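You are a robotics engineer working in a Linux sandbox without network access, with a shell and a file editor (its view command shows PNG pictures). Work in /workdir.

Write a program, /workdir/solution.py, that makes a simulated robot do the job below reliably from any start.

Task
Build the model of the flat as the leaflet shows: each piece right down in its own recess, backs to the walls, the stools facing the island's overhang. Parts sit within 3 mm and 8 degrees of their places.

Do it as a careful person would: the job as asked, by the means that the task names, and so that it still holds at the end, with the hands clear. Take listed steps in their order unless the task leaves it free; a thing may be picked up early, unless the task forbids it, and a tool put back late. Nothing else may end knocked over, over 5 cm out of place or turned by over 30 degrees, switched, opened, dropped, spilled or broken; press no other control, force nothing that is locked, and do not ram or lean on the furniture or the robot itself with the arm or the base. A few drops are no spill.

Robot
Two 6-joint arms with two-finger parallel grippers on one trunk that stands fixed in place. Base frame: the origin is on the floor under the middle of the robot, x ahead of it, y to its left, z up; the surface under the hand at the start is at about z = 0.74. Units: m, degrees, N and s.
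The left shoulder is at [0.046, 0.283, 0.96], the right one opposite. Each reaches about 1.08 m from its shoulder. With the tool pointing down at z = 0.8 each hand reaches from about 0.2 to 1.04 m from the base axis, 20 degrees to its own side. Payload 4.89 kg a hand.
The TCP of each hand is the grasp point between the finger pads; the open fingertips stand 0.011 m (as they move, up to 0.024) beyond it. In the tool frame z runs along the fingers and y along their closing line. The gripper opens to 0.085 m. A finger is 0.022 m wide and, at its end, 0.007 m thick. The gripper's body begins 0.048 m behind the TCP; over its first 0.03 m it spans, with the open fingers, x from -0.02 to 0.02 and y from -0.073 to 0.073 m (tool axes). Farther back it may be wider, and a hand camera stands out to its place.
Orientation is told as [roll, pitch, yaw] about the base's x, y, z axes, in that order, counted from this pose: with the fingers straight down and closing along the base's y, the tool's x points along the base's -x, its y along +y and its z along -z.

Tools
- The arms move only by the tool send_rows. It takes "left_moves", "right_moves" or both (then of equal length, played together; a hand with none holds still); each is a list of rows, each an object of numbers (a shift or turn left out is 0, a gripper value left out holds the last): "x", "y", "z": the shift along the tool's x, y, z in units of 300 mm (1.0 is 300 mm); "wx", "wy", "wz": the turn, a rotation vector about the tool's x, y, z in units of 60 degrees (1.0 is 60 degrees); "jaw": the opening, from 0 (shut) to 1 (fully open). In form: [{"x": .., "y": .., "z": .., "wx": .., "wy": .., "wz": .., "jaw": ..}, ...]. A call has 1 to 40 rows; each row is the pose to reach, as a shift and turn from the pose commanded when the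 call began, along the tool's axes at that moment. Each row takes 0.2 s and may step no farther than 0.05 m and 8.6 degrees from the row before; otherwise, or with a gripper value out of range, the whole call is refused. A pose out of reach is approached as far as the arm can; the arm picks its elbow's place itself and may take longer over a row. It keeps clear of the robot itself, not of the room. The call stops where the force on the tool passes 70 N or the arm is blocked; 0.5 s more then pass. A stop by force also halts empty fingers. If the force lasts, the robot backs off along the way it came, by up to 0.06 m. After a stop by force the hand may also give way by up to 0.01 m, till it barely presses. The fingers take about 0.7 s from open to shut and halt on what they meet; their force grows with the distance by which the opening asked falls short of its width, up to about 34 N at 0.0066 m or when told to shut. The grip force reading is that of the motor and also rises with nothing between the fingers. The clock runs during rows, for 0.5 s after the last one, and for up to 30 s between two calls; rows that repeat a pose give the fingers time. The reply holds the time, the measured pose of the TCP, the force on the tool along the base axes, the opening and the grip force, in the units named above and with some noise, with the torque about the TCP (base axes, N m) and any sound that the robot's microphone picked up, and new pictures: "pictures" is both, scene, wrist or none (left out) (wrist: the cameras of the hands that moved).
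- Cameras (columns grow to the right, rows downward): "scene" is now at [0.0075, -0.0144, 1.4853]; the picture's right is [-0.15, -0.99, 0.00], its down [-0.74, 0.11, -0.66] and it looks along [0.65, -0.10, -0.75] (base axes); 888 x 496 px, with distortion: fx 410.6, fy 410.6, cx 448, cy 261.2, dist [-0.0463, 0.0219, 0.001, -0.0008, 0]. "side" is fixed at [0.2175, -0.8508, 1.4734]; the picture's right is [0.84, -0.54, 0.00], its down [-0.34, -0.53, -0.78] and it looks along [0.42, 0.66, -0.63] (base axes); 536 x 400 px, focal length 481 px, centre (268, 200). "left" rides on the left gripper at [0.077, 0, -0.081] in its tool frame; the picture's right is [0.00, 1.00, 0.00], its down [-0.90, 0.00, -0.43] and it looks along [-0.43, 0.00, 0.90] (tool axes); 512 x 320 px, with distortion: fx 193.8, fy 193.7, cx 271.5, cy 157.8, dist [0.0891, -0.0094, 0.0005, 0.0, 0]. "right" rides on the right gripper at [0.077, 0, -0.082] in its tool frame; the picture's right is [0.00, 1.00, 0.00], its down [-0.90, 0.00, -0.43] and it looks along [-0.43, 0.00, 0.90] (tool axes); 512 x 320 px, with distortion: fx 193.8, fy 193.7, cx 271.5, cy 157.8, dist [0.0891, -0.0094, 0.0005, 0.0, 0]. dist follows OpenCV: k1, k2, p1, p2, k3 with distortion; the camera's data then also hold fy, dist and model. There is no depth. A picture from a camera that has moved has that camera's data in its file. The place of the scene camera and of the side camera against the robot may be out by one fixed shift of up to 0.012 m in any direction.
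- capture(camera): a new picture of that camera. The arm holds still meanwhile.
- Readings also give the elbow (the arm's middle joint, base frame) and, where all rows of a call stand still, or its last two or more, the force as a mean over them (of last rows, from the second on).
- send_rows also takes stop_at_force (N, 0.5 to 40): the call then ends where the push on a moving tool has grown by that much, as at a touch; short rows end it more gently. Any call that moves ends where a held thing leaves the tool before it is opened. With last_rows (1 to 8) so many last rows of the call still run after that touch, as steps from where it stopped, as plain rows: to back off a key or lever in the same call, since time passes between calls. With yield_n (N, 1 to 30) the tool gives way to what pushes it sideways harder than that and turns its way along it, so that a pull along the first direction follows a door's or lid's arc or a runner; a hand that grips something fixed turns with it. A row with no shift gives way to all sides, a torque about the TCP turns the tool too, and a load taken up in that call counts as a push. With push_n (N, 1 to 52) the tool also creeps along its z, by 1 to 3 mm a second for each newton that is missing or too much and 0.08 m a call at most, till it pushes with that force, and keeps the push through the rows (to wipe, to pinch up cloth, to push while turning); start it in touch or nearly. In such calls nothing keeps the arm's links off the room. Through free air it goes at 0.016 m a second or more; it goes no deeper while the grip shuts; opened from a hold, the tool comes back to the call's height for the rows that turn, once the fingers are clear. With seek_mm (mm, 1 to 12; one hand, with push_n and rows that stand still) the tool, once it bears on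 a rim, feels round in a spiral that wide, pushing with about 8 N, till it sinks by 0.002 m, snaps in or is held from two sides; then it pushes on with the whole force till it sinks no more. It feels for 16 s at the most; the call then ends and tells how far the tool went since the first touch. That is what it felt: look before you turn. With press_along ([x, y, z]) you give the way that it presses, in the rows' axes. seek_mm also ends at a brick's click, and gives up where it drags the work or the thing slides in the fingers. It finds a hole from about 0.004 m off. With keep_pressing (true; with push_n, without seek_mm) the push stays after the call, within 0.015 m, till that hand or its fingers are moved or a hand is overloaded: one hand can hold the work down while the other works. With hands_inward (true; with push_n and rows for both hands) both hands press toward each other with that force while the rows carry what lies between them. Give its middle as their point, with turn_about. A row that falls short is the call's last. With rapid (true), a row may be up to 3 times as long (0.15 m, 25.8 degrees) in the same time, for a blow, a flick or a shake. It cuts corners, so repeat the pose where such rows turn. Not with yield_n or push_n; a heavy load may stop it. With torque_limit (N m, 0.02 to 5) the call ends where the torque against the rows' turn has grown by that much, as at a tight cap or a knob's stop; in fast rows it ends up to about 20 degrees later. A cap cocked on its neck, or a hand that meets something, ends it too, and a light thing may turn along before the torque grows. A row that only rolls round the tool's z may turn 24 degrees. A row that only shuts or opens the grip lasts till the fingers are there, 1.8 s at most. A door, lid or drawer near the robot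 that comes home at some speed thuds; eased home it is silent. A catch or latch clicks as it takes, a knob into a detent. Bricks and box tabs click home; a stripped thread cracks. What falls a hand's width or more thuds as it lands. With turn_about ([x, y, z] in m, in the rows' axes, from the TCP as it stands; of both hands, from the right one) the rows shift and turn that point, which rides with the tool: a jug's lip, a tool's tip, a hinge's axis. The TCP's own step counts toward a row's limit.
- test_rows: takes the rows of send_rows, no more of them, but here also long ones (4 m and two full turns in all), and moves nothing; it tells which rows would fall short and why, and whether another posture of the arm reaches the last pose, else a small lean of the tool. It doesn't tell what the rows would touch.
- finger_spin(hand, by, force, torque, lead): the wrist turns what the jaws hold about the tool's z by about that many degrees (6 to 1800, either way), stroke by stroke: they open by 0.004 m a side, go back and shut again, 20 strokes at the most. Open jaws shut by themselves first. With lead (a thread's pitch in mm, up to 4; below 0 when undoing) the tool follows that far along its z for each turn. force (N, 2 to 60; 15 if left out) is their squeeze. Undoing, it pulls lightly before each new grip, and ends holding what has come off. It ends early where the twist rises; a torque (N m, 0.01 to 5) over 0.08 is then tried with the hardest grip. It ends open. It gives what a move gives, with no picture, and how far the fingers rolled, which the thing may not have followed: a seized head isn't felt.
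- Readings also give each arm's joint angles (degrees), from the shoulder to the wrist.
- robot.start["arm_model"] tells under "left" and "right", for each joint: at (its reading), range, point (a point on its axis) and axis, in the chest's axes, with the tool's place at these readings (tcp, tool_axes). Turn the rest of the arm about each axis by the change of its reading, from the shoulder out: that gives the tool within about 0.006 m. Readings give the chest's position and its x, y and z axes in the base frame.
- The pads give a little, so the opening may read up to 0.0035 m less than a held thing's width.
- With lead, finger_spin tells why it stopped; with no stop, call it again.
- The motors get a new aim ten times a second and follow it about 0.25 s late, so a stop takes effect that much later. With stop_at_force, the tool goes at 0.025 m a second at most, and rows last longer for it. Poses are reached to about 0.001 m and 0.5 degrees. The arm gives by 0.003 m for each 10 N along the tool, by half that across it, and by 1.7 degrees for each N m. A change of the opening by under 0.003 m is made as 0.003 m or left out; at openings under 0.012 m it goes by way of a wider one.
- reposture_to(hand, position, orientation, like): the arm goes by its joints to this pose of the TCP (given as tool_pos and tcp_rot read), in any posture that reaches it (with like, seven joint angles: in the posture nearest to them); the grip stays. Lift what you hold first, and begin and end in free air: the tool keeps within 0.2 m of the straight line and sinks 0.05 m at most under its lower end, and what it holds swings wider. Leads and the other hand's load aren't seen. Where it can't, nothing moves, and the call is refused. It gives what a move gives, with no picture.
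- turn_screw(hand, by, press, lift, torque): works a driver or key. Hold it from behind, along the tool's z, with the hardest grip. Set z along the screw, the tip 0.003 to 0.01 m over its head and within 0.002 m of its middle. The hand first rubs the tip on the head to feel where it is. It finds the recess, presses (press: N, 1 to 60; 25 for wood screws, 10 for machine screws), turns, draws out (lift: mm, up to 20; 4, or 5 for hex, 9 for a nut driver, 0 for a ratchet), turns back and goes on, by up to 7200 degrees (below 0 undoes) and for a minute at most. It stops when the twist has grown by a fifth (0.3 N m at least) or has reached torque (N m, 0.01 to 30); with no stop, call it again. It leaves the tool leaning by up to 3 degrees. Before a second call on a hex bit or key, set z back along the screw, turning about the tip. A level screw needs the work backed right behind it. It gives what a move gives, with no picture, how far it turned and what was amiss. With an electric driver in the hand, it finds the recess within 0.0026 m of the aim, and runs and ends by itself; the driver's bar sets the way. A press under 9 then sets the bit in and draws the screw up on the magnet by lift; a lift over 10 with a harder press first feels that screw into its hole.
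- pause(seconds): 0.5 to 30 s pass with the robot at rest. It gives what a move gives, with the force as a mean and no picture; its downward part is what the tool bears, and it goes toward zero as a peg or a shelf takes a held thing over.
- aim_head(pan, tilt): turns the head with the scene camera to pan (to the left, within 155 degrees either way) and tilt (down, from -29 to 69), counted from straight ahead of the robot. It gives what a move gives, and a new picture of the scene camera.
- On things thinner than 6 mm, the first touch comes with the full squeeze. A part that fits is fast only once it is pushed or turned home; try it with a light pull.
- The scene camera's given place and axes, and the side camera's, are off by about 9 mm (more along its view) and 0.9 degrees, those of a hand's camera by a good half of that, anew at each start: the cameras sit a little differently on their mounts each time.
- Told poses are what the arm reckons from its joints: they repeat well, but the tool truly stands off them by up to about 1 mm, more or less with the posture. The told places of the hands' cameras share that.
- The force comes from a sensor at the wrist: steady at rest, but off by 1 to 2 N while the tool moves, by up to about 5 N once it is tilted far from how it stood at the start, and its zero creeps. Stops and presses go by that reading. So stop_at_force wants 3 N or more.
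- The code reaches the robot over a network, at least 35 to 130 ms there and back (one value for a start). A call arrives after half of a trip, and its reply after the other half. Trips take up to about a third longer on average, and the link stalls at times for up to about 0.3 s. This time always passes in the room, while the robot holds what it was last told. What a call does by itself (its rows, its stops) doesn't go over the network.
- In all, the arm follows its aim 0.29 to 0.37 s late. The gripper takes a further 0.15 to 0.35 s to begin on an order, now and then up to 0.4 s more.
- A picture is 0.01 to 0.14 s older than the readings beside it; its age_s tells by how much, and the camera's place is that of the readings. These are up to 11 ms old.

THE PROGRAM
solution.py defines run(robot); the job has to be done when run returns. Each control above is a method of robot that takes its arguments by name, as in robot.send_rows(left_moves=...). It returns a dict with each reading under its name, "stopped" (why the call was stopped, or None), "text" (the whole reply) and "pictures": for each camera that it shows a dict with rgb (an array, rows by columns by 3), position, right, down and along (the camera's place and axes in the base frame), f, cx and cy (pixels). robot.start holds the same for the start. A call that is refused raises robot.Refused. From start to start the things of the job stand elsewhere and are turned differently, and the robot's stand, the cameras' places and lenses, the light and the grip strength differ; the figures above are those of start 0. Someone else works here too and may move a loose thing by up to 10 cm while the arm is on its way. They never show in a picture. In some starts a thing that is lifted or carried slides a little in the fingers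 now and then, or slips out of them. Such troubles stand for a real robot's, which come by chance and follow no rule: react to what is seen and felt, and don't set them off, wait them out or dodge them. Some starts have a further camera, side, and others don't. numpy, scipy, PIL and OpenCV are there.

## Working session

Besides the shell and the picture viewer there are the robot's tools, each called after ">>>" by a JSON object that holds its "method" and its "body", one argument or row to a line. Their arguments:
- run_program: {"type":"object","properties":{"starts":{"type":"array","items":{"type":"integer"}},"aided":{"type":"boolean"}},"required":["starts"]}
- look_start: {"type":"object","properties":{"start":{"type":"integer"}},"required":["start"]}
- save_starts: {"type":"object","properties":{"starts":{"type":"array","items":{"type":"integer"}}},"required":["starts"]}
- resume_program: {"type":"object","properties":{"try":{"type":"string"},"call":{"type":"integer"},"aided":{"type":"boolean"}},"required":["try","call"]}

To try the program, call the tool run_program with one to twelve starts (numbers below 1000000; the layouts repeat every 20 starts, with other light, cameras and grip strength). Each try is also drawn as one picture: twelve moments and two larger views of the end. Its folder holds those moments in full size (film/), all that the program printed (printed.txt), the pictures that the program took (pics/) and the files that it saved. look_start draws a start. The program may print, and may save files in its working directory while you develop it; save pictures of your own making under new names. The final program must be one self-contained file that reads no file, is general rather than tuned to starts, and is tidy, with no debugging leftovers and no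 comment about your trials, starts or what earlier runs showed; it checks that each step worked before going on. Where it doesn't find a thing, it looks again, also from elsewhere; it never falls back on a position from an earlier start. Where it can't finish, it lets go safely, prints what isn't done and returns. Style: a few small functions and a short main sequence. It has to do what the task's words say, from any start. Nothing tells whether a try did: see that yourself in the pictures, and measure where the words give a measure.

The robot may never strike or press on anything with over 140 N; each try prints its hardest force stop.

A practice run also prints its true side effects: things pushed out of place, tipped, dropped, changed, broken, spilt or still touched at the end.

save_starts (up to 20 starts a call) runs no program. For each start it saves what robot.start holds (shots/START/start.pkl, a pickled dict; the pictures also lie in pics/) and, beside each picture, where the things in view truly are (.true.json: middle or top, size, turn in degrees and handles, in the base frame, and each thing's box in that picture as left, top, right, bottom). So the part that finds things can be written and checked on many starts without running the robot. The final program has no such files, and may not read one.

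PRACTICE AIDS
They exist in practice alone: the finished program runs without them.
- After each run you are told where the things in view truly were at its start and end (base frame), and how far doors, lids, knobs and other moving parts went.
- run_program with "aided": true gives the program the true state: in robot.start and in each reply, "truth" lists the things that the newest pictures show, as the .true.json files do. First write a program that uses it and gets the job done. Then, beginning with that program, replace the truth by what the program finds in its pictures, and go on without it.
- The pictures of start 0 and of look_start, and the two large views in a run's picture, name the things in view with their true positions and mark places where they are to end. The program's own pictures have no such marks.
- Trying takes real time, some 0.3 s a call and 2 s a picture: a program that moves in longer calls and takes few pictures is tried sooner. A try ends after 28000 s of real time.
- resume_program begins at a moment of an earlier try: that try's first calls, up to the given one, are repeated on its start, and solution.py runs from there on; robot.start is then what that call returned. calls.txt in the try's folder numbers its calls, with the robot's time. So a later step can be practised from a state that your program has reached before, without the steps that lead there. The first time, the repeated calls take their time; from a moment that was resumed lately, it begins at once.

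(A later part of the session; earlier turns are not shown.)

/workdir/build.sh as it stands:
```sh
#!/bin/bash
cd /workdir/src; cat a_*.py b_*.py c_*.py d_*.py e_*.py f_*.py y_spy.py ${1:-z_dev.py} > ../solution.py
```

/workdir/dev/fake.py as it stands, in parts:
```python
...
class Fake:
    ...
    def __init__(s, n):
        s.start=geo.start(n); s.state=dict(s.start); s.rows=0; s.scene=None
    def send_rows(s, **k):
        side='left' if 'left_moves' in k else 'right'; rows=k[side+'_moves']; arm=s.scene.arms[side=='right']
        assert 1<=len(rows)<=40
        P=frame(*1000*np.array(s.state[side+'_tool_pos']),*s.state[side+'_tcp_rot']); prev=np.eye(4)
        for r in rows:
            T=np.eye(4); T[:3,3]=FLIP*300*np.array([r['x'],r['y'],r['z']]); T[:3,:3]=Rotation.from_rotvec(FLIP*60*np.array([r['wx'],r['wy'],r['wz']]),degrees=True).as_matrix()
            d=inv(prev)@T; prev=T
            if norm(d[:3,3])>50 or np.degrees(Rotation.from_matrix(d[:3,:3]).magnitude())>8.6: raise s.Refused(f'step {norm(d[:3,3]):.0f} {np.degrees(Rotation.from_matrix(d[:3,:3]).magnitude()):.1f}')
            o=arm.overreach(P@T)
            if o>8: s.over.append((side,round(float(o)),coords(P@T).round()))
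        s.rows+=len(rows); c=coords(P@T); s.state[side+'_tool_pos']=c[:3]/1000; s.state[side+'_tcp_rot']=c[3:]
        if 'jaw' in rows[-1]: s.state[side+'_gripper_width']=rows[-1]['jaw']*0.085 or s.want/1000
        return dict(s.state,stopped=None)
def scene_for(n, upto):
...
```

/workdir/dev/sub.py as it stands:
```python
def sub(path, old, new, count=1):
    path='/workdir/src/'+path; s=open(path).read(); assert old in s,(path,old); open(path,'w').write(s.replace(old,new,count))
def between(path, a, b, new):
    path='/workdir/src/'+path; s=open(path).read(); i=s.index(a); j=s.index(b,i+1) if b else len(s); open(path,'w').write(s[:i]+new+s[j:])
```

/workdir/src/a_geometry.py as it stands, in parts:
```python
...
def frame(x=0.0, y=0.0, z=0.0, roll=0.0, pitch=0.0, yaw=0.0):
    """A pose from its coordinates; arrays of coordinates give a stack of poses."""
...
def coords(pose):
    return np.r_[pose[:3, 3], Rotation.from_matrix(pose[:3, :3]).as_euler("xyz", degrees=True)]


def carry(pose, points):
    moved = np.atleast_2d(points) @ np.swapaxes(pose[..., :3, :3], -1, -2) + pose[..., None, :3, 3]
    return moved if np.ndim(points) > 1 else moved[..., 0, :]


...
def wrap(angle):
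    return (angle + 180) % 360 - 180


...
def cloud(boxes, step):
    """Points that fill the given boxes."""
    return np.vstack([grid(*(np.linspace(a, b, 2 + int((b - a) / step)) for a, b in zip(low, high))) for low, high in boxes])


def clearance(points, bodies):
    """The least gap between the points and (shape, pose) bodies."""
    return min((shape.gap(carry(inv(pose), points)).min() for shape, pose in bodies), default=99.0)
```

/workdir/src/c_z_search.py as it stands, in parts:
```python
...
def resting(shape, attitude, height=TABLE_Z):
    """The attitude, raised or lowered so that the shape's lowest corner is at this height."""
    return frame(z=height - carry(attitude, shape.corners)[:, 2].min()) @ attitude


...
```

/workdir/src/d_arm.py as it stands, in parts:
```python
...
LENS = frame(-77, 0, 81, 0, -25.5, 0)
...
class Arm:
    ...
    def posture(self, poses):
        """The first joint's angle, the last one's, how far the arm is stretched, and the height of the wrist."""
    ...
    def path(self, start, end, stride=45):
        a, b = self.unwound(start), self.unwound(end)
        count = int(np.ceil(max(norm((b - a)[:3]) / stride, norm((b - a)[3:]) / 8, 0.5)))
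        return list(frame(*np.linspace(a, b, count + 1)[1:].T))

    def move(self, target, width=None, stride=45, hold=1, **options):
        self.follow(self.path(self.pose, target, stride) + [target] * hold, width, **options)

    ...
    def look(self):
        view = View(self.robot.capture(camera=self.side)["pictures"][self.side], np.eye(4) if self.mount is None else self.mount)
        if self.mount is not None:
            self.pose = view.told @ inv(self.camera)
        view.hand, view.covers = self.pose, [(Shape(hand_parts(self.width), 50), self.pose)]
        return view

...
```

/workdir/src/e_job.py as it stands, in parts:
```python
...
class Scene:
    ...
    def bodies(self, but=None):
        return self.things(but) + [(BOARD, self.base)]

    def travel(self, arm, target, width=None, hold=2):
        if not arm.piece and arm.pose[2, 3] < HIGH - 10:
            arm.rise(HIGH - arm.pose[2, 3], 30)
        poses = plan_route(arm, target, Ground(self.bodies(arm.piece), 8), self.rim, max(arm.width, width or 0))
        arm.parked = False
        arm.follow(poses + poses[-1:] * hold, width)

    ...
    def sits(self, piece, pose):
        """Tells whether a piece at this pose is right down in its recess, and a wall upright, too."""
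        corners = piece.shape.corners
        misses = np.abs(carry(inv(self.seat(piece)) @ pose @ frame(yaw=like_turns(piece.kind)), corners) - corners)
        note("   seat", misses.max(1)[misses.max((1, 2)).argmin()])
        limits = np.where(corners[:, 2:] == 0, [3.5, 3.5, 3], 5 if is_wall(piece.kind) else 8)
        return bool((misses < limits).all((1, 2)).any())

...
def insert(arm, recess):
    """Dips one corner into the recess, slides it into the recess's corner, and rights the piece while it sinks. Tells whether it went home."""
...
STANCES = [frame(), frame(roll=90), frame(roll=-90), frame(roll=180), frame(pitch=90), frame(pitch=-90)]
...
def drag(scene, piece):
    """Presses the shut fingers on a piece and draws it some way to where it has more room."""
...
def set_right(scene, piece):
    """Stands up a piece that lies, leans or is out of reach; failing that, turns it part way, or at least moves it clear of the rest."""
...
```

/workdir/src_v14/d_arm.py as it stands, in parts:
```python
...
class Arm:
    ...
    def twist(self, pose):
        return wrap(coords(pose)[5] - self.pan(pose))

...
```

```bash
cd /workdir; ./build.sh; cat > /tmp/s1.py <<'E'
from fake import *
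import traceback
solution.note=lambda *a: print('   ',*a)
rng=np.random.default_rng(int(sys.argv[1]))
for n,idx,st in [(1,9,1),(4,3,1),(6,5,3),(2,12,2),(7,0,1),(3,7,3)]:
    r,sc=scene_for(n,idx)
    sc.leaflet=sc.base@frame(0,125,-18,60)
    for a in sc.arms:
        a.mount=np.eye(4); a.camera=LENS; a.move(frame(330,560*a.sign,1060)); a.parked=True
    p=sc.pieces[idx]; p.racked=False
    for _ in range(200):
        pose=sc.base@frame(rng.uniform(-300,300),rng.uniform(-230,-130),0,0,0,rng.uniform(0,360))
        pose=resting(p.shape,pose@STANCES[st])
        if clearance(carry(pose,cloud([(p.shape.low,p.shape.high)],8)),sc.bodies(p))>1: break
    p.pose=pose
    t=time.process_time()
    print(n,p.kind,coords(pose).round())
    try:
        set_right(sc,p); print(' ->',coords(p.pose).round(),r.rows,r.over[:3],round(time.process_time()-t,1))
        p.pose=pose; r.rows=0; t=time.process_time()
        drag(sc,p); print(' drag ->',coords(p.pose).round(),r.rows,r.over[:3],round(time.process_time()-t,1))
    except Exception: traceback.print_exc()
E
OMP_NUM_THREADS=1 timeout 550 dev/go 0 < /tmp/s1.py
```

```text
1 panelled wall [ 476. -182.  744.   90.    0.  -76.]
    hand over left 5.1 5.1 80.1 [ 437.  -192.7  753.1   -0.    -1.7  -76.2] [531.8  86.7 839.3 -44.3   7.7   7.8] [490.7  56.5 858.3 -44.8  -1.2 178.8]
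    shut 70.1 [-0. -0.  0.]
4 stool [ 525.   43.  749.   90.    0. -120.]
    turn stool right 2.58 hand [496.5  60.4 770.7   0.  -27.7 -30.4] to [ 465.3 -291.   773.4    0.    62.3  -89.8] 18.0 12
    shut 8.0 [ 0. -0.  0.]
6 sofa [ 538. -367.  776. -180.    0.  -86.]
    hand over right 4.7 4.9 32.0 [ 539.4 -380.5  770.8   -0.    41.5  -86. ] [530.  -14.  849.6   0.  -53.7  90. ] [530.   18.2 811.2   0.   53.7  90. ]
    shut 22.0 [0. 0. 0.]
2 window wall [ 433. -379.  744.  -90.    0.  177.]
    hand over right 5.0 5.3 80.1 [ 418.  -418.   754.2    0.     1.3  176.7] [ 512.1 -129.   836.7   44.6    7.5   -7.5] [ 470.1 -112.2  837.8   45.1    0.9  179.1]
    shut 70.1 [0. 0. 0.]
7 fridge unit [ 338. -256.  752.   90.    0.  -42.]
    hand over right 5.2 5.4 64.0 [ 345.  -305.4  768.5    0.    -2.2  137.6] [432.  -52.9 843.4  45.   -0.3   0.3] [ 484.4  -37.   833.1   45.    -1.6 -178.4]
    shut 54.0 [-0.  0.  0.]
3 small table [ 465. -436.  769.  180.    0.   21.]
    turn small table right 2.94 hand [ 454.5 -439.8  782.1   -0.   -26.    20.7] to [ 441.8 -426.7  762.5    0.    64.    90.2] 22.0 12
    shut 12.0 [0. 0. 0.]Traceback (most recent call last):
  File "/tmp/go_5807.py", line 21, in <module>
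    set_right(sc,p); print(' ->',coords(p.pose).round(),r.rows,r.over[:3],round(time.process_time()-t,1))
    ~~~~~~~~~^^^^^^
  File "/workdir/solution.py", line 1444, in set_right
    if turn_over(scene, piece, STANCES[0], ground, play) or play == 12 and SIZE[piece.kind][0] > 60 and hand_over(scene, piece, ground, play):
                                                                                                        ~~~~~~~~~^^^^^^^^^^^^^^^^^^^^^^^^^^^^
  File "/workdir/solution.py", line 1391, in hand_over
    take(scene, giver, piece, a)
    ~~~~^^^^^^^^^^^^^^^^^^^^^^^^
  File "/workdir/solution.py", line 1339, in take
    grasp(arm, piece, inv(grip.hand), grip.width)
    ~~~~~^^^^^^^^^^^^^^^^^^^^^^^^^^^^^^^^^^^^^^^^
  File "/workdir/dev/fake.py", line 33, in grasp
    def grasp(arm,piece,held,width): arm.robot.want=width; _g(arm,piece,held,width)
                                                           ~~^^^^^^^^^^^^^^^^^^^^^^
  File "/workdir/solution.py", line 1159, in grasp
    raise Trouble("the fingers did not shut on it")
solution.Trouble: the fingers did not shut on it
Traceback (most recent call last):
  File "/tmp/go_5807.py", line 21, in <module>
    set_right(sc,p); print(' ->',coords(p.pose).round(),r.rows,r.over[:3],round(time.process_time()-t,1))
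    ~~~~~~~~~^^^^^^
  File "/workdir/solution.py", line 1444, in set_right
    if turn_over(scene, piece, STANCES[0], ground, play) or play == 12 and SIZE[piece.kind][0] > 60 and hand_over(scene, piece, ground, play):
       ~~~~~~~~~^^^^^^^^^^^^^^^^^^^^^^^^^^^^^^^^^^^^^^^^
  File "/workdir/solution.py", line 1351, in turn_over
    take(scene, arm, piece, grip)
    ~~~~^^^^^^^^^^^^^^^^^^^^^^^^^
  File "/workdir/solution.py", line 1339, in take
    grasp(arm, piece, inv(grip.hand), grip.width)
    ~~~~~^^^^^^^^^^^^^^^^^^^^^^^^^^^^^^^^^^^^^^^^
  File "/workdir/dev/fake.py", line 33, in grasp
    def grasp(arm,piece,held,width): arm.robot.want=width; _g(arm,piece,held,width)
                                                           ~~^^^^^^^^^^^^^^^^^^^^^^
  File "/workdir/solution.py", line 1159, in grasp
    raise Trouble("the fingers did not shut on it")
solution.Trouble: the fingers did not shut on it
Traceback (most recent call last):
  File "/tmp/go_5807.py", line 21, in <module>
    set_right(sc,p); print(' ->',coords(p.pose).round(),r.rows,r.over[:3],round(time.process_time()-t,1))
    ~~~~~~~~~^^^^^^
  File "/workdir/solution.py", line 1444, in set_right
    if turn_over(scene, piece, STANCES[0], ground, play) or play == 12 and SIZE[piece.kind][0] > 60 and hand_over(scene, piece, ground, play):
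                                                                                                        ~~~~~~~~~^^^^^^^^^^^^^^^^^^^^^^^^^^^^
  File "/workdir/solution.py", line 1391, in hand_over
    take(scene, giver, piece, a)
    ~~~~^^^^^^^^^^^^^^^^^^^^^^^^
  File "/workdir/solution.py", line 1339, in take
    grasp(arm, piece, inv(grip.hand), grip.width)
    ~~~~~^^^^^^^^^^^^^^^^^^^^^^^^^^^^^^^^^^^^^^^^
  File "/workdir/dev/fake.py", line 33, in grasp
    def grasp(arm,piece,held,width): arm.robot.want=width; _g(arm,piece,held,width)
                                                           ~~^^^^^^^^^^^^^^^^^^^^^^
  File "/workdir/solution.py", line 1159, in grasp
    raise Trouble("the fingers did not shut on it")
solution.Trouble: the fingers did not shut on it
Traceback (most recent call last):
  File "/tmp/go_5807.py", line 21, in <module>
    set_right(sc,p); print(' ->',coords(p.pose).round(),r.rows,r.over[:3],round(time.process_time()-t,1))
    ~~~~~~~~~^^^^^^
  File "/workdir/solution.py", line 1444, in set_right
    if turn_over(scene, piece, STANCES[0], ground, play) or play == 12 and SIZE[piece.kind][0] > 60 and hand_over(scene, piece, ground, play):
                                                                                                        ~~~~~~~~~^^^^^^^^^^^^^^^^^^^^^^^^^^^^
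  File "/workdir/solution.py", line 1391, in hand_over
    take(scene, giver, piece, a)
    ~~~~^^^^^^^^^^^^^^^^^^^^^^^^
  File "/workdir/solution.py", line 1339, in take
    grasp(arm, piece, inv(grip.hand), grip.width)
    ~~~~~^^^^^^^^^^^^^^^^^^^^^^^^^^^^^^^^^^^^^^^^
  File "/workdir/dev/fake.py", line 33, in grasp
    def grasp(arm,piece,held,width): arm.robot.want=width; _g(arm,piece,held,width)
                                                           ~~^^^^^^^^^^^^^^^^^^^^^^
  File "/workdir/solution.py", line 1159, in grasp
    raise Trouble("the fingers did not shut on it")
solution.Trouble: the fingers did not shut on it
Traceback (most recent call last):
  File "/tmp/go_5807.py", line 21, in <module>
    set_right(sc,p); print(' ->',coords(p.pose).round(),r.rows,r.over[:3],round(time.process_time()-t,1))
    ~~~~~~~~~^^^^^^
  File "/workdir/solution.py", line 1444, in set_right
    if turn_over(scene, piece, STANCES[0], ground, play) or play == 12 and SIZE[piece.kind][0] > 60 and hand_over(scene, piece, ground, play):
                                                                                                        ~~~~~~~~~^^^^^^^^^^^^^^^^^^^^^^^^^^^^
  File "/workdir/solution.py", line 1391, in hand_over
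    take(scene, giver, piece, a)
    ~~~~^^^^^^^^^^^^^^^^^^^^^^^^
  File "/workdir/solution.py", line 1339, in take
    grasp(arm, piece, inv(grip.hand), grip.width)
    ~~~~~^^^^^^^^^^^^^^^^^^^^^^^^^^^^^^^^^^^^^^^^
  File "/workdir/dev/fake.py", line 33, in grasp
    def grasp(arm,piece,held,width): arm.robot.want=width; _g(arm,piece,held,width)
                                                           ~~^^^^^^^^^^^^^^^^^^^^^^
  File "/workdir/solution.py", line 1159, in grasp
    raise Trouble("the fingers did not shut on it")
solution.Trouble: the fingers did not shut on it
Traceback (most recent call last):
  File "/tmp/go_5807.py", line 21, in <module>
    set_right(sc,p); print(' ->',coords(p.pose).round(),r.rows,r.over[:3],round(time.process_time()-t,1))
    ~~~~~~~~~^^^^^^
  File "/workdir/solution.py", line 1446, in set_right
    if any(turn_over(scene, piece, stance, ground, play) for stance in stances):
       ~~~^^^^^^^^^^^^^^^^^^^^^^^^^^^^^^^^^^^^^^^^^^^^^^^^^^^^^^^^^^^^^^^^^^^^^
  File "/workdir/solution.py", line 1446, in <genexpr>
    if any(turn_over(scene, piece, stance, ground, play) for stance in stances):
           ~~~~~~~~~^^^^^^^^^^^^^^^^^^^^^^^^^^^^^^^^^^^^
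  File "/workdir/solution.py", line 1351, in turn_over
    take(scene, arm, piece, grip)
    ~~~~^^^^^^^^^^^^^^^^^^^^^^^^^
  File "/workdir/solution.py", line 1339, in take
    grasp(arm, piece, inv(grip.hand), grip.width)
    ~~~~~^^^^^^^^^^^^^^^^^^^^^^^^^^^^^^^^^^^^^^^^
  File "/workdir/dev/fake.py", line 33, in grasp
    def grasp(arm,piece,held,width): arm.robot.want=width; _g(arm,piece,held,width)
                                                           ~~^^^^^^^^^^^^^^^^^^^^^^
  File "/workdir/solution.py", line 1159, in grasp
    raise Trouble("the fingers did not shut on it")
solution.Trouble: the fingers did not shut on it
```

View /workdir/view/a.png

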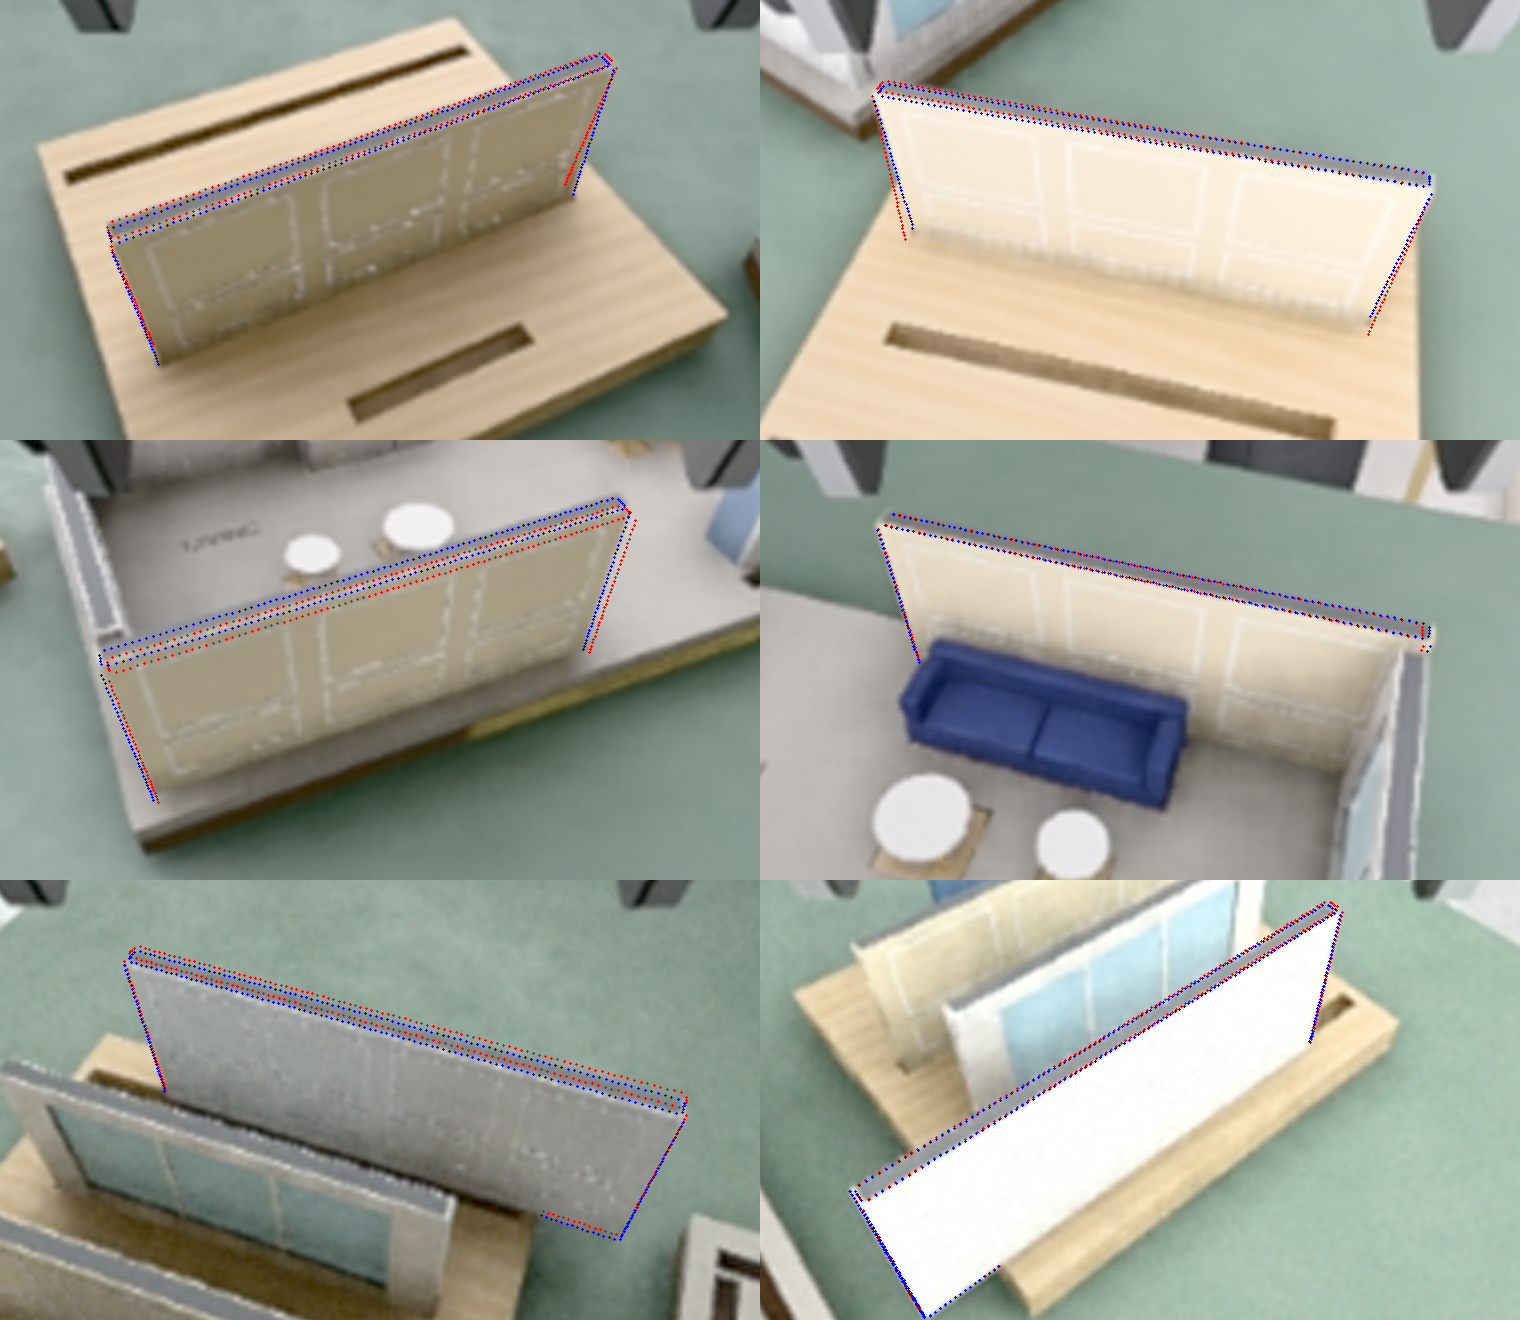

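```bash
cd /workdir; python - <<'E'
import sys; sys.path.insert(0,'dev')
from sub import *
between('e_job.py','''        views = []
        for _ in range(2):
            i = np.argmax(merit''','''    def sits(''','''        twist, views = arm.posture(hands)[1], []
        turning = np.abs(twist - arm.posture(arm.pose)[1])[:, None] + np.abs(twist[:, None] - twist)
        pairs = merit[:, None] + merit - np.abs(np.abs(wrap(yaws[:, None] - yaws)) - 100) / 20 - turning / 400
        for i in np.unravel_index(pairs.argmax(), pairs.shape) if np.isfinite(pairs.max()) else ():
            self.travel(arm, hands[i], 85)
            views.append(arm.look())
        return views

''')
E
sed -i "s/s.state\[side+'_gripper_width'\]=rows\[-1\]\['jaw'\]\*0.085 or s.want\/1000/s.state[side+'_gripper_width']=max(rows[-1]['jaw']*0.085, s.want\/1000)/; s/s.rows=0; s.scene=None/s.rows=0; s.scene=None; s.want=0/; s/arm.robot.want=width; _g(arm,piece,held,width)/arm.robot.want=width; _g(arm,piece,held,width); arm.robot.want=0/" dev/fake.py
./build.sh; OMP_NUM_THREADS=1 timeout 550 dev/go 0 < /tmp/s1.py 2>&1 | tail -50
```

```text
  File "/tmp/go_5835.py", line 23, in <module>
    drag(sc,p); print(' drag ->',coords(p.pose).round(),r.rows,r.over[:3],round(time.process_time()-t,1))
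    ~~~~^^^^^^
  File "/workdir/solution.py", line 1434, in drag
    raise Trouble("no grip on it is free")
solution.Trouble: no grip on it is free
1 panelled wall [ 476. -182.  744.   90.    0.  -76.]
    hand over left 5.1 5.1 80.1 [ 437.  -192.7  753.1   -0.    -1.7  -76.2] [531.8  86.7 839.3 -44.3   7.7   7.8] [490.7  56.5 858.3 -44.8  -1.2 178.8]
    shut 80.1 [-0. -0.  0.]
    shut 8.0 [ 0. -0.  0.]
       set down [475.6 -19.2 732.    0.    0.  -92.5]
 -> [476. -19. 732.   0.   0. -93.] 259 [] 6.0
4 stool [ 525.   43.  749.   90.    0. -120.]
    turn stool left 2.67 hand [496.3  60.5 770.4   0.  -28.5 -30.4] to [ 424.5  152.6  773.6    0.    61.5 -116.3] 18.0 12
    shut 18.0 [ 0. -0.  0.]
       set down [434.  171.8 732.   -0.    0.  153.7]
 -> [434. 172. 732.  -0.   0. 154.] 109 [] 1.8
    drag stool left [526.4  49.6 782.4   0.    0.  -30. ] [ 22.5 -26.8]
 drag -> [ 548.   17.  749.   90.    0. -120.] 63 [] 0.5
6 sofa [ 538. -367.  776. -180.    0.  -86.]
    hand over right 4.8 4.6 32.0 [ 536.4 -338.1  775.1   -0.    36.   -86. ] [500.  -18.9 810.9   0.  -50.6  90. ] [500.   12.2 855.9  -0.  -50.6 -90. ]
    shut 32.0 [ 0. -0.  0.]
    shut 32.0 [0. 0. 0.]
       set down [ 456.5  214.   732.     0.     0.  -100.2]
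 -> [ 457.  214.  732.    0.    0. -100.] 217 [] 7.6
    drag sofa right [ 538.5 -367.5  800.4    0.     0.     0. ] [ -2.6 -14.8]
 drag -> [ 536. -382.  776.  180.    0.  -86.] 67 [] 1.0
2 window wall [ 433. -379.  744.  -90.    0.  177.]
    hand over right 4.9 5.4 80.1 [ 469.  -420.9  752.9    0.    -0.3  176.7] [431.9  30.2 818.2  44.8  -5.1   5.1] [476.9  49.  824.2 -45.    0.2   0.2]
    shut 80.1 [0. 0. 0.]
    shut 8.2 [-0. -0.  0.]
       set down [430.  -66.8 732.    0.    0.  -84.9]
 -> [430. -67. 732.   0.   0. -85.] 278 [] 7.2
    drag window wall right [ 430.5 -418.7  772.5    0.     0.   -30. ] [  0. -15.]
 drag -> [ 433. -394.  744.  -90.    0.  177.] 64 [] 0.8
7 fridge unit [ 338. -256.  752.   90.    0.  -42.]
    hand over right 5.2 5.4 64.0 [ 347.1 -307.4  762.6    0.     1.1  137.6] [428.3  -9.5 833.2  44.8  -3.5   3.5] [478.9  12.2 841.3 -44.9  -0.8  -0.8]
    shut 64.0 [ 0.  0. -0.]
    shut 24.0 [0. 0. 0.]
       set down [ 375.6  111.   732.     0.     0.  -176.4]
 -> [ 376.  111.  732.    0.    0. -176.] 207 [] 7.9
    drag fridge unit right [ 343.6 -273.8  788.4    0.     0.     0. ] [-26. -15.]
 drag -> [ 312. -271.  752.   90.    0.  -42.] 68 [] 0.7
3 small table [ 465. -436.  769.  180.    0.   21.]
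    turn small table right 2.89 hand [ 454.6 -439.8  777.8   -0.   -26.    20.7] to [ 434.9 -343.2  762.3    0.    64.    95.5] 22.0 12
    shut 22.0 [0. 0. 0.]
       set down [ 435.7 -351.9  743.    84.5   90.     0. ]
 -> [ 436. -352.  743.   85.   90.    0.] 103 [('right', 8, array([ 428., -450.,  836.,   -0.,  -26.,   21.])), ('right', 8, array([ 430., -449.,  832.,   -0.,  -26.,   21.])), ('right', 8, array([ 432., -448.,  827.,   -0.,  -26.,   21.]))] 2.0
    drag small table right [ 465.2 -435.8  793.4    0.     0.   -30. ] [  5.1 -14.1]
 drag -> [ 470. -450.  769.  180.    0.   21.] 58 [('right', 8, array([ 428., -450.,  836.,   -0.,  -26.,   21.])), ('right', 8, array([ 430., -449.,  832.,   -0.,  -26.,   21.])), ('right', 8, array([ 432., -448.,  827.,   -0.,  -26.,   21.]))] 0.6
```

>>> {"method": "run_program", "body": {
  "starts": [12,14,15,16,18,19,21,24,26,27],
  "aided": true
}}

```text
start 12: the simulator could not run this start; take another

start 14: the simulator could not run this start; take another

start 15: the program ran to its end; ended at 1322 s after 546 calls; force stops 0; side effects: none; picture: runs/018_start15/film.png
truly, at the start (base frame, m): model base middle [0.663, -0.199, 0.751], turned -86.0 degrees; model hob unit middle [0.459, -0.402, 0.761], turned -171.0 degrees; model fridge unit middle [0.529, -0.572, 0.772], turned -131.0 degrees; model island middle [0.454, -0.301, 0.768], turned -64.0 degrees; model stool middle [0.515, -0.228, 0.762], turned 12.0 degrees; model stool middle [0.492, -0.113, 0.762], turned -33.0 degrees; model tv unit middle [0.448, 0.073, 0.761], turned 92.0 degrees; model sofa middle [0.509, 0.234, 0.758], turned -109.0 degrees; large model table middle [0.52, 0.106, 0.752],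 turned -1.0 degrees; small model table middle [0.442, -0.112, 0.754], turned 168.0 degrees; model balcony wall middle [0.728, 0.178, 0.792], turned -104.0 degrees; model window wall middle [0.714, -0.557, 0.792], turned -114.0 degrees; panelled model wall middle [0.776, 0.166, 0.792], turned -104.0 degrees; blue model wall middle [0.63, 0.202, 0.792], turned -104.0 degrees; marble model wall middle [0.669, -0.537, 0.792], turned -114.0 degrees; cream model wall middle [0.679, 0.19, 0.792], turned -104.0 degrees
truly, at the end (base frame, m): model base middle [0.662, -0.199, 0.751], turned -87.0 degrees; model hob unit middle [0.688, -0.385, 0.775], turned -176.0 degrees; model fridge unit middle [0.604, -0.328, 0.786], turned 93.0 degrees; model island middle [0.709, -0.294, 0.782], turned 4.0 degrees; model stool middle [0.684, -0.259, 0.776], turned 4.0 degrees; model stool middle [0.728, -0.258, 0.776], turned 4.0 degrees; model tv unit middle [0.729, -0.134, 0.775], turned -87.0 degrees; model sofa middle [0.594, -0.107, 0.772], turned 93.0 degrees; large model table middle [0.644, -0.128, 0.766], turned 93.0 degrees; small model table middle [0.639, -0.078, 0.768], turned -85.0 degrees; model balcony wall middle [0.65, 0.007, 0.794], turned -176.0 degrees; model window wall middle [0.674, -0.404, 0.794], turned -176.0 degrees; panelled model wall middle [0.742, -0.083, 0.794], turned -86.0 degrees; blue model wall middle [0.753, -0.268, 0.794], turned 93.0 degrees; marble model wall middle [0.758, -0.355, 0.794], turned 94.0 degrees; cream model wall middle [0.57, -0.083, 0.794], turned -87.0 degrees
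All pieces sit in their recesses.
cpu 184 MB 448 troubles 1

start 16: the program ran to its end; ended at 1583 s after 664 calls; force stops 0; side effects: none; picture: runs/018_start16/film.png
truly, at the start (base frame, m): model base middle [0.551, -0.093, 0.751], turned -93.0 degrees; model hob unit middle [0.349, -0.447, 0.761], turned 63.0 degrees; model fridge unit middle [0.709, -0.389, 0.772], turned -141.0 degrees; model island middle [0.301, -0.112, 0.768], turned -48.0 degrees; model stool middle [0.387, -0.069, 0.762], turned 62.0 degrees; model stool middle [0.391, 0.048, 0.762], turned -140.0 degrees; model tv unit middle [0.362, 0.312, 0.761], turned 172.0 degrees; model sofa middle [0.402, 0.416, 0.758], turned -88.0 degrees; large model table middle [0.343, 0.238, 0.752], turned -156.0 degrees; small model table middle [0.406, 0.207, 0.754], turned -61.0 degrees; model balcony wall middle [0.574, 0.284, 0.792], turned -96.0 degrees; model window wall middle [0.539, -0.465, 0.792], turned -89.0 degrees; panelled model wall middle [0.624, 0.279, 0.792], turned -96.0 degrees; blue model wall middle [0.474, 0.295, 0.792], turned -96.0 degrees; marble model wall middle [0.489, -0.465, 0.792], turned -89.0 degrees; cream model wall middle [0.524, 0.289, 0.792], turned -96.0 degrees
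truly, at the end (base frame, m): model base middle [0.552, -0.093, 0.751], turned -94.0 degrees; model hob unit middle [0.555, -0.281, 0.775], turned 176.0 degrees; model fridge unit middle [0.478, -0.214, 0.786], turned 86.0 degrees; model island middle [0.587, -0.193, 0.782], turned -4.0 degrees; model stool middle [0.566, -0.156, 0.776], turned -3.0 degrees; model stool middle [0.61, -0.158, 0.776], turned -4.0 degrees; model tv unit middle [0.626, -0.038, 0.775], turned -93.0 degrees; model sofa middle [0.496, 0.007, 0.772], turned 86.0 degrees; large model table middle [0.543, -0.02, 0.766], turned 87.0 degrees; small model table middle [0.544, 0.03, 0.768], turned 177.0 degrees; model balcony wall middle [0.565, 0.113, 0.794], turned -3.0 degrees; model window wall middle [0.539, -0.298, 0.794], turned -4.0 degrees; panelled model wall middle [0.645, 0.012, 0.794], turned 87.0 degrees; blue model wall middle [0.634, -0.173, 0.794], turned -93.0 degrees; marble model wall middle [0.628, -0.26, 0.794], turned 86.0 degrees; cream model wall middle [0.474, 0.033, 0.794], turned -93.0 degrees
All pieces sit in their recesses.
cpu 200 MB 472 troubles 0

start 18: the simulator could not run this start; take another

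start 19: the program ran to its end; ended at 1395 s after 562 calls; force stops 0; side effects: none; picture: runs/018_start19/film.png
truly, at the start (base frame, m): model base middle [0.56, -0.145, 0.751], turned -87.0 degrees; model hob unit middle [0.346, -0.551, 0.761], turned -81.0 degrees; model fridge unit middle [0.355, -0.388, 0.772], turned -97.0 degrees; model island middle [0.38, -0.242, 0.768], turned -37.0 degrees; model stool middle [0.341, -0.064, 0.762], turned 145.0 degrees; model stool middle [0.349, 0.059, 0.762], turned 46.0 degrees; model tv unit middle [0.354, 0.249, 0.761], turned 141.0 degrees; model sofa middle [0.469, 0.15, 0.758], turned 14.0 degrees; large model table middle [0.397, -0.039, 0.752], turned 4.0 degrees; small model table middle [0.329, -0.152, 0.754], turned -97.0 degrees; model balcony wall middle [0.684, 0.23, 0.792], turned -92.0 degrees; model window wall middle [0.684, -0.513, 0.792], turned -81.0 degrees; panelled model wall middle [0.734, 0.228, 0.792], turned -92.0 degrees; blue model wall middle [0.584, 0.234, 0.792], turned -92.0 degrees; marble model wall middle [0.634, -0.521, 0.792], turned -81.0 degrees; cream model wall middle [0.634, 0.232, 0.792], turned -92.0 degrees
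truly, at the end (base frame, m): model base middle [0.56, -0.145, 0.751], turned -87.0 degrees; model hob unit middle [0.585, -0.33, 0.775], turned -176.0 degrees; model fridge unit middle [0.501, -0.275, 0.786], turned 94.0 degrees; model island middle [0.606, -0.24, 0.782], turned 4.0 degrees; model stool middle [0.625, -0.203, 0.776], turned 3.0 degrees; model stool middle [0.581, -0.206, 0.776], turned 4.0 degrees; model tv unit middle [0.627, -0.081, 0.775], turned -87.0 degrees; model sofa middle [0.492, -0.053, 0.772], turned 93.0 degrees; large model table middle [0.542, -0.073, 0.766], turned -87.0 degrees; small model table middle [0.537, -0.023, 0.768], turned -87.0 degrees; model balcony wall middle [0.548, 0.06, 0.794], turned -177.0 degrees; model window wall middle [0.571, -0.351, 0.794], turned 3.0 degrees; panelled model wall middle [0.639, -0.028, 0.794], turned -87.0 degrees; blue model wall middle [0.651, -0.215, 0.794], turned -87.0 degrees; marble model wall middle [0.655, -0.301, 0.794], turned -86.0 degrees; cream model wall middle [0.467, -0.028, 0.794], turned 93.0 degrees
All pieces sit in their recesses.
cpu 199 MB 471 troubles 2

start 21: the program ran to its end; ended at 1241 s after 508 calls; force stops 0; side effects: none; picture: runs/018_start21/film.png
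truly, at the start (base frame, m): model base middle [0.68, -0.103, 0.751], turned -91.0 degrees; model hob unit middle [0.583, -0.419, 0.761], turned 163.0 degrees; model fridge unit middle [0.606, -0.55, 0.772], turned -40.0 degrees; model island middle [0.455, -0.199, 0.768], turned -83.0 degrees; model stool middle [0.442, -0.102, 0.762], turned 54.0 degrees; model stool middle [0.429, 0.077, 0.762], turned 160.0 degrees; model tv unit middle [0.515, 0.349, 0.761], turned 140.0 degrees; model sofa middle [0.483, 0.037, 0.758], turned -92.0 degrees; large model table middle [0.828, 0.221, 0.752], turned -164.0 degrees; small model table middle [0.524, -0.126, 0.754], turned 2.0 degrees; model balcony wall middle [0.69, 0.255, 0.792], turned -90.0 degrees; model window wall middle [0.808, -0.464, 0.792], turned -83.0 degrees; panelled model wall middle [0.74, 0.255, 0.792], turned -90.0 degrees; blue model wall middle [0.59, 0.255, 0.792], turned -90.0 degrees; marble model wall middle [0.758, -0.47, 0.792], turned -83.0 degrees; cream model wall middle [0.64, 0.255, 0.792], turned -90.0 degrees
truly, at the end (base frame, m): model base middle [0.68, -0.104, 0.751], turned -91.0 degrees; model hob unit middle [0.692, -0.291, 0.775], turned 179.0 degrees; model fridge unit middle [0.612, -0.229, 0.786], turned 89.0 degrees; model island middle [0.719, -0.203, 0.782], turned -1.0 degrees; model stool middle [0.741, -0.167, 0.776], turned -1.0 degrees; model stool middle [0.697, -0.165, 0.776], turned -1.0 degrees; model tv unit middle [0.751, -0.045, 0.775], turned -91.0 degrees; model sofa middle [0.619, -0.006, 0.772], turned 89.0 degrees; large model table middle [0.667, -0.031, 0.766], turned 89.0 degrees; small model table middle [0.666, 0.019, 0.768], turned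 -91.0 degrees; model balcony wall middle [0.683, 0.102, 0.794], turned -1.0 degrees; model window wall middle [0.676, -0.31, 0.794], turned -1.0 degrees; panelled model wall middle [0.767, 0.007, 0.794], turned -91.0 degrees; blue model wall middle [0.764, -0.18, 0.794], turned -91.0 degrees; marble model wall middle [0.763, -0.267, 0.794], turned 89.0 degrees; cream model wall middle [0.596, 0.018, 0.794], turned -91.0 degrees
All pieces sit in their recesses.
cpu 155 MB 448 troubles 0

start 24: the program ran to its end; ended at 1344 s after 567 calls; force stops 0; side effects: none; picture: runs/018_start24/film.png
truly, at the start (base frame, m): model base middle [0.679, -0.244, 0.751], turned -89.0 degrees; model hob unit middle [0.462, -0.363, 0.761], turned -177.0 degrees; model fridge unit middle [0.502, -0.6, 0.772], turned -34.0 degrees; model island middle [0.477, -0.275, 0.768], turned -79.0 degrees; model stool middle [0.467, -0.155, 0.762], turned -114.0 degrees; model stool middle [0.489, -0.2, 0.762], turned 144.0 degrees; model tv unit middle [0.468, 0.044, 0.761], turned -84.0 degrees; model sofa middle [0.485, 0.222, 0.758], turned -82.0 degrees; large model table middle [0.523, -0.13, 0.752], turned -167.0 degrees; small model table middle [0.418, -0.054, 0.754], turned 107.0 degrees; model balcony wall middle [0.682, 0.141, 0.792], turned -77.0 degrees; model window wall middle [0.7, -0.636, 0.792], turned -90.0 degrees; panelled model wall middle [0.73, 0.152, 0.792], turned -77.0 degrees; blue model wall middle [0.584, 0.119, 0.792], turned -77.0 degrees; marble model wall middle [0.65, -0.636, 0.792], turned -90.0 degrees; cream model wall middle [0.633, 0.13, 0.792], turned -77.0 degrees
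truly, at the end (base frame, m): model base middle [0.678, -0.244, 0.751], turned -89.0 degrees; model hob unit middle [0.695, -0.431, 0.775], turned -180.0 degrees; model fridge unit middle [0.613, -0.372, 0.786], turned 91.0 degrees; model island middle [0.72, -0.342, 0.782], turned 1.0 degrees; model stool middle [0.741, -0.305, 0.776], turned 1.0 degrees; model stool middle [0.697, -0.306, 0.776], turned 1.0 degrees; model tv unit middle [0.748, -0.184, 0.775], turned -89.0 degrees; model sofa middle [0.615, -0.149, 0.772], turned 91.0 degrees; large model table middle [0.664, -0.172, 0.766], turned -89.0 degrees; small model table middle [0.661, -0.123, 0.768], turned -179.0 degrees; model balcony wall middle [0.677, -0.038, 0.794], turned -179.0 degrees; model window wall middle [0.68, -0.451, 0.794], turned 1.0 degrees; panelled model wall middle [0.763, -0.133, 0.794], turned -90.0 degrees; blue model wall middle [0.765, -0.318, 0.794], turned 91.0 degrees; marble model wall middle [0.766, -0.405, 0.794], turned -89.0 degrees; cream model wall middle [0.591, -0.125, 0.794], turned -89.0 degrees
All pieces sit in their recesses.
cpu 178 MB 448 troubles 1

start 26: the simulator could not run this start; take another

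start 27: the simulator could not run this start; take another
```

```bash
cd /workdir; for s in 12 14 18 26 27; do echo == $s; ls runs/018_start$s 2>/dev/null | tr '\n' ' '; tail -3 runs/018_start$s/notes.txt; done; ls runs | tail -15; free -m; df -h /workdir /tmp | cat
```

```text
== 12
leaflet.pkl log.pks mounts.pkl notes.txt pics printed.txt solution.py  100.3    base [ 564.  -161.4  -88.6] 0.71
 100.3    found rack [684. 215. -97.] 57714 0.78
 100.3    found rack [ 588. -545.  -91.] 43043 0.79
== 14
leaflet.pkl log.pks mounts.pkl notes.txt pics printed.txt solution.py         pic 22
        pic 23
  94.8    base [ 572.1 -144.7  -90.6] 0.88
== 18
leaflet.pkl log.pks mounts.pkl notes.txt pics printed.txt solution.py  101.7    base [ 617.4 -140.9  -91.1] 0.66
 101.7    found rack [684. 207. -91.] 48190 0.76
 101.7    found rack [ 748. -496. -121.] 32587 0.68
== 26
leaflet.pkl log.pks mounts.pkl notes.txt pics printed.txt solution.py   99.0    base [672.5 -98.8 -87.5] 0.63
  99.0    found rack [775. 288. -62.] 56451 0.74
  99.0    found rack [ 705. -481.  -86.] 45314 0.79
== 27
leaflet.pkl log.pks mounts.pkl notes.txt pics printed.txt solution.py         pic 22
        pic 23
  99.2    base [ 531.5 -144.7  -90.6] 0.77
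016_start3
016_start5
016_start6
016_start7
017_start0
018_start12
018_start14
018_start15
018_start16
018_start18
018_start19
018_start21
018_start24
018_start26
018_start27
               total        used        free      shared  buff/cache   available
Mem:            3984         339        3459          13         413        3645
Swap:              0           0           0
Filesystem      Size  Used Avail Use% Mounted on
/dev/vda        252G  5.0G   77G   7% /
/dev/vda        252G  5.0G   77G   7% /
```

```bash
cd /workdir; for s in 15 16 19 21 24; do echo == $s; grep -E "TROUBLE|turn |hand over|drag|jam" runs/018_start$s/notes.txt; grep -c locate runs/018_start$s/notes.txt; done
```

```text
== 15
 641.3 TROUBLE large table: it is no longer where it was
42
== 16
1386.3 turn balcony wall right 5.4 hand [577.7 116.5 819.7   1.5   4.5 179.6] to [342.7  72.4 780.1   0.  -16.4  89.8] 8.2 12
49
== 19
1174.7 hand over left 4.9 5.4 80.1 [687.9 177.3 776.2   0.    0.6  87.8] [646.1 130.7 869.2 -44.6  -6.3  -6.3] [ 689.5  116.3  869.9  -45.     0.4 -179.6]
1197.1 TROUBLE cream wall: the left arm was stopped: stopped in row 14 (left hand): the force on the tool changed by as much as was asked; the commanded pose now lies on the row's line, as far along as the tool got
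1239.7 TROUBLE cream wall: it is no longer where it was
1261.0 turn cream wall left 5.49 hand [638.8 225.1 790.    4.6   1.3 -92.4] to [446.1 260.8 776.2   0.    1.3 -97.9] 8.0 12
45
== 21
37
== 24
 261.6 TROUBLE island: it is no longer where it was
43
```

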